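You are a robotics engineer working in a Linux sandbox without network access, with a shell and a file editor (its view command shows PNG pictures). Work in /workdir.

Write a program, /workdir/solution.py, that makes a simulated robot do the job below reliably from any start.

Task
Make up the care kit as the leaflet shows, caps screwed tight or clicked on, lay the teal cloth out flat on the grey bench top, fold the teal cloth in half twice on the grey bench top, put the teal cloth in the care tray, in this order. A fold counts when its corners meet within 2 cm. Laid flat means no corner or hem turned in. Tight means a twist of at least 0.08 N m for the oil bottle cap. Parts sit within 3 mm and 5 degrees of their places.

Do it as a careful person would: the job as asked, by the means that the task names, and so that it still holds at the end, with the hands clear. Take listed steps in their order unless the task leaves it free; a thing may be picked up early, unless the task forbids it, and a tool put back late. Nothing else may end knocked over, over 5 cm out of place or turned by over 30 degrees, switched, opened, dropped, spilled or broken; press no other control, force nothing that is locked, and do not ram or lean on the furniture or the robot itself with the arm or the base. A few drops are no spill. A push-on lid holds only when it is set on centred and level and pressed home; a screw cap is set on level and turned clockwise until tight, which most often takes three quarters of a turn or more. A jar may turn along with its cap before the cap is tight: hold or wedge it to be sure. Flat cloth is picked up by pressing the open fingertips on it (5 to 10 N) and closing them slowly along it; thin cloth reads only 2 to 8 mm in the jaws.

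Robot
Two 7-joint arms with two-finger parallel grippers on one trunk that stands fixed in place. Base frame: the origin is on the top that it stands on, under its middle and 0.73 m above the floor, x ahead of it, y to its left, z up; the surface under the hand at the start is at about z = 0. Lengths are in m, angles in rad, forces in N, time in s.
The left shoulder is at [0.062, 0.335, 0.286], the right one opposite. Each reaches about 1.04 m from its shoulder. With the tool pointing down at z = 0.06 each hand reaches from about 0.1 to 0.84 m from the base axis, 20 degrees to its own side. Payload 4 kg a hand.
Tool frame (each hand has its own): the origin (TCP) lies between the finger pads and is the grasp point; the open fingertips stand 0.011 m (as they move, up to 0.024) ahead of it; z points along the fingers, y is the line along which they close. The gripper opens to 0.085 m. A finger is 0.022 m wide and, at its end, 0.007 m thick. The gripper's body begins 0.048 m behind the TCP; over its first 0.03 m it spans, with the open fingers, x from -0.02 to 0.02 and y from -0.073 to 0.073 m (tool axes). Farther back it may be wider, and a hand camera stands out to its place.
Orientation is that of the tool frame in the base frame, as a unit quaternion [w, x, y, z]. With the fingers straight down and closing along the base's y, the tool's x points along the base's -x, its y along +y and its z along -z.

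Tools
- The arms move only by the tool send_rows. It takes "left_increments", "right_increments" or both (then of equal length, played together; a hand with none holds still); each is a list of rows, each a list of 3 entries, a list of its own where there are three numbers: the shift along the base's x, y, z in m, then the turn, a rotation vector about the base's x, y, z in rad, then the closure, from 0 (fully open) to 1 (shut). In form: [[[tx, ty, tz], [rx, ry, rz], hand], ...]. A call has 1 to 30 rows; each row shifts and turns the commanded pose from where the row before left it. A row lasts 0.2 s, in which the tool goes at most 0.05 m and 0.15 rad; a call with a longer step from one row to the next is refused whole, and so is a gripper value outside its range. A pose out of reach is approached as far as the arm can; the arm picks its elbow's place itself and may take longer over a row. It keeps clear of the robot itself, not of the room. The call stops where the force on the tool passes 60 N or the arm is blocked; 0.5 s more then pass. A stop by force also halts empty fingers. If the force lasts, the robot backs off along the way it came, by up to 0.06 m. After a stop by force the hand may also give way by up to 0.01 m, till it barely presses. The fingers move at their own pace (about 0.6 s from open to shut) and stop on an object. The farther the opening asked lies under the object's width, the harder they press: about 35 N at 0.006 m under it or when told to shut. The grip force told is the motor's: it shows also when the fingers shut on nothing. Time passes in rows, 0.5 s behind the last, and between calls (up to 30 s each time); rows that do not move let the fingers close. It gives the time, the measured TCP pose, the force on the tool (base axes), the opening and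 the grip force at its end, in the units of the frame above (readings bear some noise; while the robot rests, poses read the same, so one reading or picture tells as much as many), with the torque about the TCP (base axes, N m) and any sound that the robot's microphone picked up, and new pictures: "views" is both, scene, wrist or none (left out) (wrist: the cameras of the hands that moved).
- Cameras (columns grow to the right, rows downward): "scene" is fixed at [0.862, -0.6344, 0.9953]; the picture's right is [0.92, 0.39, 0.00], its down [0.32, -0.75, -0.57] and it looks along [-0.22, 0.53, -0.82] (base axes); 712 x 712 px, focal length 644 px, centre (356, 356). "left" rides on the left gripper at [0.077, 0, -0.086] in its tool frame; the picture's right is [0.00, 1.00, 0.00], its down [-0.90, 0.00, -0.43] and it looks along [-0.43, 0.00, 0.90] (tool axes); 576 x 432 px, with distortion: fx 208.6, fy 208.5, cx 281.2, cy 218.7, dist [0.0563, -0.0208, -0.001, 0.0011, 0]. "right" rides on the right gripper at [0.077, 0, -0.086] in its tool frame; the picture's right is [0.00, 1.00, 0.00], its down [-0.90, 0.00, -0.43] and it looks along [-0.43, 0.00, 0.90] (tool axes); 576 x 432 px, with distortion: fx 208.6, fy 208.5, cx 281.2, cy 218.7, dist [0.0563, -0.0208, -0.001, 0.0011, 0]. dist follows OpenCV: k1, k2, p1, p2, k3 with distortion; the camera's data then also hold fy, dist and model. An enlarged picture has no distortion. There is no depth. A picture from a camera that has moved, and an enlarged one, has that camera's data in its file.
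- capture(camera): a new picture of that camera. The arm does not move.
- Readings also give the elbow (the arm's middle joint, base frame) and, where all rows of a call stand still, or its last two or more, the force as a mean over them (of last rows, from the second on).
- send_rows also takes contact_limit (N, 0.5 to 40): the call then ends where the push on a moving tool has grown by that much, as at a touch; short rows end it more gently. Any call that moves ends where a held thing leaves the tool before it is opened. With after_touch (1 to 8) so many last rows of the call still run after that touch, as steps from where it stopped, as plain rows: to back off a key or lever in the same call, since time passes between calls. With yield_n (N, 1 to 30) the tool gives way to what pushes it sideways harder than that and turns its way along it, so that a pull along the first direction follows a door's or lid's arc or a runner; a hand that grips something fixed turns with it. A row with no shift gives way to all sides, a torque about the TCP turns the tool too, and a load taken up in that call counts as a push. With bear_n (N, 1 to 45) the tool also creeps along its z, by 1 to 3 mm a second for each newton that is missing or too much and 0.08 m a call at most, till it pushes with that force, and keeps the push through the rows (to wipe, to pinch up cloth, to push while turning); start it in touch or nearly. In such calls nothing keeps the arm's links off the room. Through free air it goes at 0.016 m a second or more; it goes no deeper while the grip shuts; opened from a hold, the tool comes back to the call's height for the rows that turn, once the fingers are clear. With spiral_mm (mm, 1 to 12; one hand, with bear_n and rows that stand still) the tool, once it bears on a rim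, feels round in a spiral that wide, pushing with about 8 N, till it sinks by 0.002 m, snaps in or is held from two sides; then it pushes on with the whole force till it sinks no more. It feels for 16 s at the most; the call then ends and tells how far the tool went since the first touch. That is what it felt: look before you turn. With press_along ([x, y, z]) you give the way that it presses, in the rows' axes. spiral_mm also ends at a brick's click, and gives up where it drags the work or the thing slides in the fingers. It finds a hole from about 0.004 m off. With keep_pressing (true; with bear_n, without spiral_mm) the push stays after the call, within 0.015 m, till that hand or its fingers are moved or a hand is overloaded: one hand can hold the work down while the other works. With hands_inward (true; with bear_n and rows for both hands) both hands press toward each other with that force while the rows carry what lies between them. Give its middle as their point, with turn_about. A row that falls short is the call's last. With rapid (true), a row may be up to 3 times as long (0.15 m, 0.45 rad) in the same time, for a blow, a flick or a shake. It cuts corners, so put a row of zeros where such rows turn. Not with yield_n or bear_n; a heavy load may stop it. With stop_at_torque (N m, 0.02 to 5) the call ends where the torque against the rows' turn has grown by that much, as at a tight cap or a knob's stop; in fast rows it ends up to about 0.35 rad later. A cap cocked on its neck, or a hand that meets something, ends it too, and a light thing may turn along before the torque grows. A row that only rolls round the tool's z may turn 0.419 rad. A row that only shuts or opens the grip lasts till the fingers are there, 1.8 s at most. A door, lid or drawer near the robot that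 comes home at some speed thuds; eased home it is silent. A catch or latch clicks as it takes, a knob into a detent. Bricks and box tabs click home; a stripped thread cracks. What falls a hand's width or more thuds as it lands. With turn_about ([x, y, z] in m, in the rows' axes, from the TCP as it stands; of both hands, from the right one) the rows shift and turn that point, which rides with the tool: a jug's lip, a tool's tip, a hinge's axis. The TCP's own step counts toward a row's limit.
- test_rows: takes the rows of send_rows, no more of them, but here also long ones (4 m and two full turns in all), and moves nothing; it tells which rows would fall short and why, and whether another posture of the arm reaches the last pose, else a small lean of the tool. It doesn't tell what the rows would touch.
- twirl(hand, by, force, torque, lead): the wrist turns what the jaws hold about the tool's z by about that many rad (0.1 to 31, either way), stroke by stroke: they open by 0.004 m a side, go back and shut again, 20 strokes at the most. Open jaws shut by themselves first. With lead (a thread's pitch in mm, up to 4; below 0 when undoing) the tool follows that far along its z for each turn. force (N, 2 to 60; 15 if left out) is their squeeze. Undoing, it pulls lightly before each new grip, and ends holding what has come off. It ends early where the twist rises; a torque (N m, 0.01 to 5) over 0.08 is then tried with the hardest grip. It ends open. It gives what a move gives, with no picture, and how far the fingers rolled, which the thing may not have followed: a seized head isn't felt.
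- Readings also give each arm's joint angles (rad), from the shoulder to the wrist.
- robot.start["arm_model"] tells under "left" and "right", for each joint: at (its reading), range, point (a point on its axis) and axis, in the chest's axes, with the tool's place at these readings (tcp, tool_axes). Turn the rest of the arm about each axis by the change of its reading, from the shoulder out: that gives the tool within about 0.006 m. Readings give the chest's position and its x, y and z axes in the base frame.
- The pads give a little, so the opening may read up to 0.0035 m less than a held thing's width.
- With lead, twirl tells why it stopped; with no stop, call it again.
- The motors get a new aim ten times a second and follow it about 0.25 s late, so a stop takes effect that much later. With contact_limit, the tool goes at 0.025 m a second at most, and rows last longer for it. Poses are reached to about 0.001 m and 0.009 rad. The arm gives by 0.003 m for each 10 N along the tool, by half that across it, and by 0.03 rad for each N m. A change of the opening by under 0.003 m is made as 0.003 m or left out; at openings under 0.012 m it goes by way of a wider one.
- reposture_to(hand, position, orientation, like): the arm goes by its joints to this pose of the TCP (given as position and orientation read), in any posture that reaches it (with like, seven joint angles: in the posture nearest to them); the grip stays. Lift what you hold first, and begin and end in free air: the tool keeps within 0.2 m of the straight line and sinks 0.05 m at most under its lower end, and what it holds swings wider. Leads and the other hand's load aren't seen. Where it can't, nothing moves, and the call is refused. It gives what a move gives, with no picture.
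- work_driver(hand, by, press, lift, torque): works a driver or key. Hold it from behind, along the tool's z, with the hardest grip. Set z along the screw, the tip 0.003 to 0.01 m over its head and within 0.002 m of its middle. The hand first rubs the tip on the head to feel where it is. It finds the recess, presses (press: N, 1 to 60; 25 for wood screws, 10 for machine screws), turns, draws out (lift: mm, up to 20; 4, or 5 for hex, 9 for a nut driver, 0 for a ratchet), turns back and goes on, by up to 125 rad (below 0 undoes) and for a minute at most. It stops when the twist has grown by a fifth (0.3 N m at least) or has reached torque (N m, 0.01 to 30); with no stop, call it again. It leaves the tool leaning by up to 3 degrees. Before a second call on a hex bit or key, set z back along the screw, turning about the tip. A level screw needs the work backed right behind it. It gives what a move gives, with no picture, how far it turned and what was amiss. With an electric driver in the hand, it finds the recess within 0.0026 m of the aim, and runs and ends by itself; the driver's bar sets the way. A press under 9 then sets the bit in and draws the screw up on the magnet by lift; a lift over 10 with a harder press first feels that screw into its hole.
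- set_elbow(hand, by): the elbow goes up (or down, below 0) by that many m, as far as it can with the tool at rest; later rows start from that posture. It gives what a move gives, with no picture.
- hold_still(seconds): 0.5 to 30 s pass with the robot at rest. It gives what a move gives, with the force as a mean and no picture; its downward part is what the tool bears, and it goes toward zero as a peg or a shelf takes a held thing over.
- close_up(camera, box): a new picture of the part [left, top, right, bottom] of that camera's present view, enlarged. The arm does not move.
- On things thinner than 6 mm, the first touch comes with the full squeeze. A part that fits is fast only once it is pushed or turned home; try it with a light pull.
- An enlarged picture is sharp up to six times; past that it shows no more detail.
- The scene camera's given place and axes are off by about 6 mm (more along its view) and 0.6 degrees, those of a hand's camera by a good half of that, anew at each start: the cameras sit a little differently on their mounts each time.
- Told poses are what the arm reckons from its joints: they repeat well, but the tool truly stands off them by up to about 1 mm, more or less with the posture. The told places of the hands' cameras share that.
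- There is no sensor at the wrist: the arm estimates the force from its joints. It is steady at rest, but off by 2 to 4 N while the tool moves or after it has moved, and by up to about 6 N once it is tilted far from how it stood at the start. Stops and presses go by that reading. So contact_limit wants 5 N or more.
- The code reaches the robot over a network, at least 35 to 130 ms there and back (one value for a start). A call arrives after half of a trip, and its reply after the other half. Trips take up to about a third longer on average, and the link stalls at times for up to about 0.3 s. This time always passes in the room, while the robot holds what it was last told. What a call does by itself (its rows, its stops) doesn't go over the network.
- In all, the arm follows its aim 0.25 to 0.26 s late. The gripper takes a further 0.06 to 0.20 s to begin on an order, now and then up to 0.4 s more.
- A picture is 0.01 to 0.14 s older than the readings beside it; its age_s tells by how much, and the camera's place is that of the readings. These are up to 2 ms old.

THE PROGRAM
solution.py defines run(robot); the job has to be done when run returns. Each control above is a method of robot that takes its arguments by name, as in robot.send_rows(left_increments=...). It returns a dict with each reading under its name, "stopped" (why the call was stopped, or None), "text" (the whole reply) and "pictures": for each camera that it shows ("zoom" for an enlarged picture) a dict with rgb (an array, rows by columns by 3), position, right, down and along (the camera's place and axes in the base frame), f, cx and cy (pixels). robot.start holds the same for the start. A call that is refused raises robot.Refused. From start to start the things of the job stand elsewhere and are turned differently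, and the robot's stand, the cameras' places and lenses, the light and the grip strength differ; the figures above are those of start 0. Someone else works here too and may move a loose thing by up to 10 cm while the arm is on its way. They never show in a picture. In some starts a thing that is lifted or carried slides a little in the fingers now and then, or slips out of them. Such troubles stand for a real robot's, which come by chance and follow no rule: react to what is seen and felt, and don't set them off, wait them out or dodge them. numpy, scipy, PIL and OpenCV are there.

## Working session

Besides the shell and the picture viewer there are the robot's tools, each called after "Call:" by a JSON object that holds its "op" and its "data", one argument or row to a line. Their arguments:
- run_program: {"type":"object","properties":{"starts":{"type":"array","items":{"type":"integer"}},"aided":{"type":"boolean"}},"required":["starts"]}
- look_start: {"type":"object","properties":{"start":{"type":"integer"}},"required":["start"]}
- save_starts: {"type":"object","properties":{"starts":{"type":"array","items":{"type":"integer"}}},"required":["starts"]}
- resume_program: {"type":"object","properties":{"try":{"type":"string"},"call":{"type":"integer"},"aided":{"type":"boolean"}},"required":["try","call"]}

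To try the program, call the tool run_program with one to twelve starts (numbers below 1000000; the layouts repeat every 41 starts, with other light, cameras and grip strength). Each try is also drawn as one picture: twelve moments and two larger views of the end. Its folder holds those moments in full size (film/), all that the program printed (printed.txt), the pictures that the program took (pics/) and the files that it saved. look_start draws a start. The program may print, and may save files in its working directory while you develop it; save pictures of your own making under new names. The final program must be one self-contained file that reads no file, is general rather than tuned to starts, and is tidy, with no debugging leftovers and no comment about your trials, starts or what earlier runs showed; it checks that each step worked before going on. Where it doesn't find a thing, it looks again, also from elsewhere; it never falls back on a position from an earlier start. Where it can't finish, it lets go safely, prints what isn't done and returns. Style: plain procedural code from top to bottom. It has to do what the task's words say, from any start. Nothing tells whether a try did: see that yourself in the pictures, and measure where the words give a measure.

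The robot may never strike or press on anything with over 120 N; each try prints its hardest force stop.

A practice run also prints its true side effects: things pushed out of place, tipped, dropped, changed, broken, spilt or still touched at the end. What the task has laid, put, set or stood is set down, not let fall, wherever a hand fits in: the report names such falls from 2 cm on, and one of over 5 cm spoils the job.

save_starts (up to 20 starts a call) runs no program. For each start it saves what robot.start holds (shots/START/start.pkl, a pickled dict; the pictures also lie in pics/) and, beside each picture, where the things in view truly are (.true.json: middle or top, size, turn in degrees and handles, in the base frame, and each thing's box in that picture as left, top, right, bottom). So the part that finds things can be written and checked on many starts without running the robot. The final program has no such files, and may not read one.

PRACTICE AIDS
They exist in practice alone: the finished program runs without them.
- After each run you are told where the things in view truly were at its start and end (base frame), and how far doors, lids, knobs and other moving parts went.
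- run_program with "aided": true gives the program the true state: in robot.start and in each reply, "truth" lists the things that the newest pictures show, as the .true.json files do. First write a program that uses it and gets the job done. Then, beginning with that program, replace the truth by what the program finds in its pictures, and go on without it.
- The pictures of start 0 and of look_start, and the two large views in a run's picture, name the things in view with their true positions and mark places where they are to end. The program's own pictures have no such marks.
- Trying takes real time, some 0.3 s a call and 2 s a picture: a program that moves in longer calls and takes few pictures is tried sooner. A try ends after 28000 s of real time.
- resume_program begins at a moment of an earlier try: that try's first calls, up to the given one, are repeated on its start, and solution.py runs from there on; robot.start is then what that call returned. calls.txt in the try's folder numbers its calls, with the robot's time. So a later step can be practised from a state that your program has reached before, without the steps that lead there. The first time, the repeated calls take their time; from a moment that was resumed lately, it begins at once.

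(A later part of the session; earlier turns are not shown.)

```bash
cd /workdir && wc -l src/*.py exp/g1.py && cat build.sh && cat src/d_fold.py
```

```text
   304 src/a_core.py
   121 src/b_sight.py
   305 src/b_things.py
   464 src/bb_kit.py
   537 src/c_cloth.py
   340 src/d_fold.py
    24 src/e_run.py
    92 src/z_dev.py
    36 exp/g1.py
  2223 total
#!/bin/bash
cd /workdir; cat src/*.py "$@" > solution.py; python3 -c "import ast;ast.parse(open('solution.py').read())"; wc -l solution.py; date


# ---------------------------------------------------------------- folding and stowing the cloth

OVERHANG = {1: vec(0.0185, 0.0195), 2: vec(0.0145, 0.0245), 4: vec(0.019, 0.027)}
BITE, SLANT, ROLL, SCOOP_GAP = vec(0.021, 0.022), vec(0.62, 0.8), 0.2, 0.06
SIDES = np.array([[1], [-1]])
ROLLS = vec(0, np.pi)


def corners_from(P, ahead):
    """The outline's near corners and its far ones, each left and right."""
    K = four_sides(P)[0]
    K = np.roll(K, 2 - np.argmax((K + np.roll(K, 1, 0)) @ ahead), 0)
    outs = [unit(unit(K[k] - K[k - 1]) + unit(K[k] - K[k - 3])) for k in range(4)]
    C = np.array([P[np.argmax(P @ out)] + 0.002 * out for out in outs])
    return C[[3, 0]], C[[2, 1]]


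def slide(far, goal, marks, gap):
    """Presses on the cloth and draws it till the side with these corners runs along y, with its middle at goal.

    marks: for each hand, how far behind that side and how far to the left it presses.
    """
    ahead = unit(np.cross(far[0] - far[1], EZ))
    turn, depth = -bearing(ahead), np.mean([back for back, _ in marks.values()])
    first, last = far.mean(0) - depth * ahead, goal - depth * EX
    arms = {h: rot(-EZ * turn) @ vec(depth - back, left, 0) for h, (back, left) in marks.items()}
    closing = arms.get("left", np.cross(EZ, ahead))
    yaws = {h: easy_yaw(h, first + arm, closing, turn, last + rot(EZ * turn) @ arm, 0.1 * EX) for h, arm in arms.items()}

    def poses(t):
        outs = {h: rot(EZ * t * turn) @ arm for h, arm in arms.items()}
        return {h: tips_at(h, first + t * (last - first) + out + 0.003 * EZ, yaws[h] + t * turn, gap,
                           making_way(h, unit(out), yaws[h] + t * turn)) for h, out in outs.items()}
    trace("SLIDE", np.degrees(turn), first, last, [(fits(poses(t)), len(marks) > 1 and arms_apart(poses(t)), lean_of(poses(t))) for t in (0, 0.5, 1)], np.degrees(list(yaws.values())))
    if not fits(poses(0)) or "left" not in marks and not done(go("left", vec(0.45, 0.4, 0.33))):
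        return False
    if done(move(*way_onto(poses(0)))):
        move({"rows": 3}, *[{**poses(t), "speed": 0.075} for t in (0.25, 0.5, 0.75, 1)], {"rows": 1}, bear_n=5)
    lift_off(marks)
    return True


def from_the_side(h, p, slant, roll, gap=0.0, way=EX):
    """The pose of a hand that comes in from its side at a slant, rolled about its axis, with its lower fingertip at p.

    It leans as far as the reach needs, and as it takes to keep the left arm above the leaflet.
    """
    out = SIDE_OF[h] * np.cross(EZ, way)
    z, up = -out * np.sin(slant) - EZ * np.cos(slant), EZ * np.sin(slant) - out * np.cos(slant)
    x = way * np.cos(roll) + up * np.sin(roll)
    for lean in np.arange(0, 0.5, 0.01):
        R = rot(lean * unit(np.cross(z, EX))) @ np.column_stack([x, np.cross(z, x), z])
        tcp = p + np.sign(R[2, 1]) * R[:, 1] * gap / 2 - reach_of_tips(gap) * R[:, 2]
        if arm_span(h, tcp, R) < min(0.697, 0.523 + 0.58 * (tcp - 0.31 * R[:, 2])[2] + (h == "right")):
            break
    return tcp, R, gap


def both(points, slant, rolls, gap=0.0, speed=0.12, way=EX):
    """A leg that brings the lower fingertips of the left and the right hand to these points."""
    each = zip(HANDS, points, slant * np.ones(2), rolls * np.ones(2))
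    return {"speed": speed, "direct": True, **{h: from_the_side(h, p, s, roll, gap, way) for h, p, s, roll in each}}


def points_of(h, legs):
    return np.array([leg[h][0] + hand_points(leg[h][2]) @ leg[h][1].T for leg in legs])


def folding(first, last, layers):
    """Legs that take the fingertips over in an arc, and legs that then let go and draw the fingers out.

    A lower arc would drag the cloth along; a higher one would roll the fold past the middle.
    """
    shares, rolls = (0.09, 0.25, 0.41, 0.52, 0.63, 0.79, 0.92, 0.985, 1), (0.6, 1.1, 1.4, 1.6, 1.8, 2.13, 2.5, 2.77, 2.85)
    heights = ((35, 79, 112, 119, 106, 75, 38, 11, 0), (41, 92, 120, 124, 115, 89, 49, 15, 0))[layers - 1]
    over = [both(first + t * (last - first) + height / 1000 * (EZ - 0.03 * EY * SIDES),
                 np.interp(t, (0, 0.25, 0.7, 1), (0.75, 1.05, 1.05, 0.65)), ROLLS + roll) for t, height, roll in zip(shares, heights, rolls)]
    out = [both(last + aside * EY * SIDES + z * EZ, 0.65, ROLLS + rolls[-1], 0.008 + 0.012 * layers, speed)
           for aside, z, speed in (*[(0, 0, 0.12)] * 3, (0.035, 0.003, 0.06), (0.035, 0.09, 0.2))]
    return over, out


def left_limit():
    """How far to the left the cloth may lie, for the left hand to have room beside the tray as it folds."""
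    def clearance(y):
        over, out = folding(*(vec(x, y - 0.02, 0.01) * np.ones((2, 1)) for x in (EDGE + 0.015, EDGE + 0.015 - CLOTH)), 2)
        return min(0.006, room(np.vstack(points_of("left", over + out)), ["bench"]))
    return max(min(0.06, free_middle()[1] + 0.16) - np.arange(0, 0.09, 0.01), key=clearance)


def over_the_edge(P, ahead, layers, lengths):
    """Slides the cloth till the side that faces ahead just overhangs the bench's front edge.

    Gives its near corners then and its far ones, or None if it won't go there.
    """
    limit, over = left_limit(), OVERHANG[layers]
    for go_round in range(6):
        near, far = corners_from(P, ahead)
        far = np.array([b + np.clip(length - norm(b - a), 0, 0.014) * unit(b - a) for a, b, length in zip(near, far, lengths)])
        axis = unit((far - near).sum(0))
        if layers == 2:
            far -= np.outer((far - far.mean(0)) @ axis, axis)
        excess, goal = far[:, 0] - EDGE - over, vec(EDGE + over.mean(), limit - norm(far[0] - far[1]) / 2, 0)
        trace("EDGE", goal, near, far, excess)
        if ahead[0] > 0.9 and -0.04 < far[0, 1] - limit < 0.01:
            if -0.0035 - 0.0005 * go_round < excess.min() and excess.max() < 0.004 + 0.0015 * go_round:
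                rim = P[abs(P[:, 0] - EDGE + 0.005) < 0.01, 1]
                return near, np.column_stack([far[:, 0], (rim.max(), rim.min()), (0, 0)])
            goal[1] = far[:, 1].mean()
        back = 0.065 if excess.mean() < 0 else lengths.mean() - 0.065
        far -= np.outer(over - over.mean(), axis)
        if layers == 1:
            slid = slide(far, goal, dict(left=(back, 0.122), right=(back, -0.122)), 0.0)
        elif layers == 2 and abs(bearing(axis)) > 0.25:
            goal = vec(free_middle()[0] + CLOTH / 2, max(goal[1], -0.02), 0)
            slid = slide(far, goal, dict(right=(0.055, 0), left=(0.238, 0)), 0.06)
        else:
            slid = slide(far, goal, dict(right=(back, 0)), OPEN)
        if not slid:
            break
        P, ahead = look_at_cloth(goal - EX * lengths.mean() / 2), EX
        show(P, [], "slid%d" % layers)
    return None


def scooping(points, rolls):
    """Legs that set the hands down beside the corners, legs that scoop these up as the hands shut, and legs that back out."""
    def leg(aside, z, gap=SCOOP_GAP, speed=0.05):
        return both(points + (aside * SIDES.T).T * EY + np.outer(z * np.ones(2), EZ), SLANT, rolls + ROLL, gap, speed)
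    entry, deep = BITE * (1 - np.sin(SLANT)), vec(-0.023, -0.031)
    beside = [both(points + vec(-0.06, 0, 0.18) + 0.1 * EY * SIDES, SLANT, 1.25 * rolls + ROLL, SCOOP_GAP, 0.24),
              leg(0.05, 0.04, speed=0.2), leg(0.05, deep, speed=0.09)]
    under = [leg(entry, deep, speed=0.06), leg(entry, -0.003 - BITE * np.cos(SLANT)), leg(0, 0, speed=0.04)]
    shut = [leg(0, 0, gap) for gap in (*np.linspace(SCOOP_GAP, 0.015, 6)[1:], 0)]
    return beside, under + shut, [leg(0.05, -0.004, 0.04), *beside[1::-1]]


def take_corners(far, rolls, thickness):
    """Takes the overhanging corners by their faces: a finger slips in under each and lifts it as the hand shuts.

    Gives the places of these fingertips; or None, with both hands empty and clear, if one holds less than its thickness.
    """
    points = np.column_stack([EDGE + vec(0.0155, 0.0175), far[:, 1] - BITE * SIDES[:, 0], (0.003, 0.003)])
    beside, scoop, out = scooping(points, rolls)
    trace("CLAMP", points, [arm_span(h, *beside[2][h][:2]) for h in HANDS])
    taken = done(move(*beside[:2]))
    if taken:
        raise_elbow()
        taken = done(move(beside[2], {}))
        trace("ELBOW", S["left"]["elbow"], S["left"]["force"], S["right"]["force"])
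    for h in HANDS[::-1]:
        steps = [{h: leg[h], "speed": leg["speed"]} for leg in scoop]
        taken = taken and done(move(*steps, {"rows": 3})) and holds(h) and S[h]["gap"] > thickness[HANDS.index(h)]
    trace("GAPS", [S[h]["gap"] for h in HANDS], [S[h]["force"] for h in HANDS])
    trace("stage", "clamped", points.mean(0), np.ptp(points[:, 1]) / 2 + 0.06)
    if taken:
        return points
    move({**{h: (None, None, 0.04) for h in HANDS}, "rows": 3}, *out)
    return None


def at_the_corners(P, ahead, layers, rolls, thickness=(0, 0)):
    """Brings the side that faces ahead over the edge and takes its corners; gives the near ones, these and the fingertips."""
    lengths = np.linalg.norm(np.subtract(*corners_from(P, ahead)), axis=1) - 0.002
    S["loose"] = EX - EY
    for _ in range(3):
        corners = over_the_edge(P, ahead, layers, lengths)
        if corners is None:
            break
        points = take_corners(corners[1], rolls, thickness)
        if points is not None:
            return *corners, points
        P, ahead = look_at_cloth(corners[1].mean(0) - EX * lengths.mean() / 2), EX
        show(P, [], "missed")
    return None


def carry(legs):
    """Plays legs with the cloth in both hands, and tells whether they still have it."""
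    return done(move(*legs)) and all(map(holds, HANDS))


def near_corners(near):
    """The corners that still lie on the bench, as the left hand sees them in the middle of a fold; the scoop draws them along."""
    P = outline(snap("left", near.mean(0), np.ptp(near[:, 1]) / 2 + 0.05, 0.0), near.mean(0), 0.003)
    if P is None:
        return near
    outs = (SIDES * EY - EX) / np.sqrt(2)
    seen = np.array([P[np.argmax(P @ out - (np.linalg.norm(P - p, axis=1) > 0.04))] + 0.002 * out for p, out in zip(near, outs)])
    trace("NEAR", seen, seen - near)
    return np.where(np.linalg.norm(seen - near, axis=1, keepdims=True) < 0.025, seen, near)


def fanning(v, K, k, z):
    """How far the top layer's hems, which show as sharp lines, lie inside the outline beside its corner k."""
    sides, depths, insets = (unit(K[k - 1] - K[k]), unit(K[k - 3] - K[k])), np.arange(-0.012, 0.035, 0.0005)[:, None], []
    for across, along in (sides, sides[::-1]):
        patch = at(K[k], z) + depths[:, None] * across + np.arange(0.016, 0.04, 0.0005)[:, None] * along
        uv = project(v, patch).astype(np.float32)
        green, cloth = (cv2.remap(image, uv[..., 0], uv[..., 1], cv2.INTER_LINEAR)
                        for image in (v["rgb"][..., 1].astype(np.float32), tinted(v, "cloth")))
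        step = abs(ndimage.gaussian_filter(np.log(green + 2), (1.3, 3), order=(1, 0)))
        lines = (step > 0.026) & (step == ndimage.maximum_filter1d(step, 7, axis=0))
        insets.append(np.median(np.where(lines, depths, -1).max(0) - depths[np.argmax(cloth > 0.5, 0), 0]))
    return max(insets)


def lies_folded(P, length, loose, z, slack):
    """Whether the cloth is a clean oblong of this length, with its layers together at the corners nearest the points loose."""
    K, stray = four_sides(P)
    over = np.sort(sides_of(K)) - (CLOTH / 2, CLOTH / 2, length, length)
    v = snap("left", P.mean(0), 0.6 * length + 0.03, 0.0)
    fan = max(fanning(v, K, np.argmin(np.linalg.norm(K - p, axis=1)), z) for p in loose)
    trace("FOLDED", spread(P), over, stray, fan)
    return -0.019 - slack < over.min() and over.max() < 0.013 + slack and max(stray, fan) < 0.0115 + slack


def fold(P, ahead, layers, slack):
    """Folds the side that faces ahead over onto the opposite one; gives the outline then, or None unless the corners meet."""
    taken = at_the_corners(P, ahead, layers, ROLLS)
    if not taken:
        return None
    near, far, first = taken
    offset = (far - first) * (1, -1, 0) + ((0.008, 0.006, 0.013), (0.004, 0.006, 0.015))[layers - 1] - 0.001 * EY * SIDES
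    over, out = folding(first, near + offset, layers)
    trace("FOLD", first, near + offset, [room(np.vstack(points_of(h, over + out)), ["bench"]) for h in HANDS])
    if carry(over[:4] + [{"rows": 2}]):
        drawn_by = near_corners(near) - near
        near = near + drawn_by
        trace("stage", "hang", (first + near).mean(0) / 2 + 0.05 * EZ, 0.2)
        over, out = folding(first + EX * max(drawn_by[:, 0].mean(), 0), near + offset, layers)
    if not done(move(*over[4:])):
        move(over[-1], contact_limit=15)
    trace("stage", "laid", near.mean(0) + 0.05 * EX, 0.2)
    move(*out)
    S.update(trailing=-EX, loose=-EX - EY)
    P = look_at_cloth()
    show(P, [], "fold%d" % layers)
    overshoot = near[1, 0] - corners_from(P, EX)[0][1, 0]
    trace("OVERSHOOT", overshoot)
    return P if lies_folded(P, CLOTH / layers, near[layers - 1:], 0.003, slack) else None


def ways_in(reach, half):
    """Legs that lay the folded cloth, which hangs so far from the hands, into the tray's compartment; the easiest first."""
    (c, R), ways = S["tray"], []
    path = ((reach - 0.04, reach + 0.11, 1.45, 0.0), (reach + 0.006, reach + 0.035, 1.45, 0.0), (reach - 0.015, reach - 0.02, 1.2, 0.0),
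            (0.045, 0.04, 0.8, 0.0), (0.012, 0.012, 0.45, 0.0), (0, 0, 0.3, 0.0), (0, 0, 0.3, 0.03))
    for way, shy, *slants in itertools.product((R[:, 0], R[:, 1], -R[:, 0], -R[:, 1]), (0, 0.012), *[(0.65, 0.55, 0.42, 0.3)] * 2):
        if -2.1 < bearing(way) < 1.2:
            ends = c + R @ vec(0, -0.036 - shy, 0.02) + (reach - CLOTH / 4 - 0.004) * way + half * SIDES * np.cross(EZ, way)
            legs = [hanging(ends - back * way + z * EZ, np.maximum(slants, 0.55 * roll), roll, gap, way) for back, z, roll, gap in path]
            hands = [points_of(h, legs[1:]) for h in HANDS]
            apart = np.linalg.norm(hands[0][2:, :, None] - hands[1][[2, 3, 4, 4], None], axis=3).min()
            clear, span = room(np.vstack(hands).reshape(-1, 3)), max(arm_span(h, *legs[-1][h][:2]) for h in HANDS)
            cost = sum(abs(legs[-1][h][1][:, 2] @ way) for h in HANDS) + 0.5 * abs(bearing(way)) - sum(slants) + 80 * shy
            ways.append((cost + 500 * max(0, 0.003 - clear) + 200 * max(0, 0.012 - apart) + 50 * max(0, span - 0.69), legs[:-1]))
            trace("way", ways[-1][0], slants, bearing(way), shy, clear, apart)
    trace("waysin")
    return [legs for _, legs in sorted(ways, key=lambda way: way[0])]


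def hanging(points, slant, roll, gap=0.0, way=EX):
    """As both, with the hands a little closer the more the cloth hangs from them, so that they don't pull against each other."""
    return both(points - 0.003 * np.sin(roll - 0.3) * SIDES * np.cross(EZ, way), slant, roll, gap, 0.14, way)


def withdraw(h):
    """Raises a hand's upper finger, draws the hand back along its fingers and lifts it."""
    R = S[h]["aim_R"]
    p = S[h]["aim"] + 0.015 * np.sign(R[2, 1]) * R[:, 1]
    out, up = p - 0.04 * R[:, 2], p - 0.05 * R[:, 2] + 0.1 * EZ
    move({h: (p, None, 0.03)}, {"rows": 3}, {h: (out, leaned(h, out, R, span=0.7)), "speed": 0.06}, {h: (up, leaned(h, up, R))})


def stow(slack):
    """Lifts the folded cloth by two corners, one of them with all its loose ends, and lays it into the tray; checks it there."""
    if not any(find_tray(look_over_goods(shift)) for shift in (0, -0.16, 0.08)):
        raise Failed("the tray was not found")
    taken = at_the_corners(look_at_cloth(), -EY, 4, 0, vec(0.0018, 0.00265) - 0.1 * slack)
    if not taken:
        return False
    near, _, first = taken
    lift = [hanging(first - back * EX + z * EZ, slant, roll)
            for back, z, slant, roll in ((0.02, 0.035, 0.7, 0.8), (0.08, 0.11, 0.8, 1.3), (0.11, 0.18, 0.8, 1.45), (0.13, 0.25, 0.8, 1.45))]
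    options = ways_in((first - near)[:, 0].mean(), norm(first[0] - first[1]) / 2 - 0.002)
    legs = next((legs for legs in options[:6] if reachable(*lift[1::2], *legs[1::2])), options[0])
    if not (carry(lift) and carry(legs[:2] + [{"rows": 3}])):
        any(done(move(lift[-1], lift[1], both(first - 0.2 * EX + 0.015 * EZ, SLANT, ROLL))) for _ in range(3))
        for h in HANDS:
            withdraw(h)
        return False
    trace("stage", "hang", S["tray"][0] + 0.07 * EZ, 0.18)
    if not done(move(*legs[2:])):
        move(legs[-1], contact_limit=10)
    trace("stage", "laid", S["tray"][0], 0.16)
    loose = at(tips("right"), 0)
    for h in HANDS:
        withdraw(h)
    P = look_at_cloth(loose + 0.5 * (S["tray"][0] - loose), 0.012)
    show(P, [], "stowed")
    P = pat(P, loose)
    S["loose"] = loose - P.mean(0)
    show(P, [], "end")
    inside = all(map(in_compartment, 0.92 * P[::10] + 0.08 * P.mean(0)))
    return lies_folded(P, CLOTH / 2, [loose], 0.012, slack + 0.001) and inside


def pat(P, loose):
    """Presses the loose corners in the tray together with a fingertip; gives the outline then."""
    corner = P[np.argmax(P @ unit(loose - P.mean(0)))]
    p = at(corner + 0.014 * unit(P.mean(0) - corner), 0.03)
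    for h, turn in itertools.product(HANDS, (0, np.pi / 2)):
        poses = {h: tips_at(h, p, easy_yaw(h, p, rot(EZ * turn) @ S["tray"][1][:, 0]))}
        if fits({h: (poses[h][0] - 0.02 * EZ, *poses[h][1:])}):
            trace("PAT", h, p, lean_of(poses))
            if h == "right":
                go("left", vec(0.4, 0.6, 0.33))
            if done(move(*way_onto(poses), {h: (poses[h][0] - 0.015 * EZ,), "speed": 0.05})):
                move({h: (), "rows": 5}, bear_n=6, press_along=[0, 0, -1])
            lift_off([h])
            break
    return look_at_cloth(P.mean(0), 0.012)


def put_cloth_away():
    """Lays the cloth flat, folds it twice and stows it; begins anew where a step comes out amiss."""
    S["trailing"] = EY
    for slack in (0, 0.001, 0.002, 0.004, 0.01):
        if slack:
            peel()
        P = open_cloth(2 if slack else 6)
        show(P, [], "flat")
        P = fold(P, EX, 1, slack)
        P = None if P is None else fold(P, -EY, 2, slack)
        if P is not None and stow(slack):
            return
    raise Failed("the cloth does not lie neatly folded in the tray")
```

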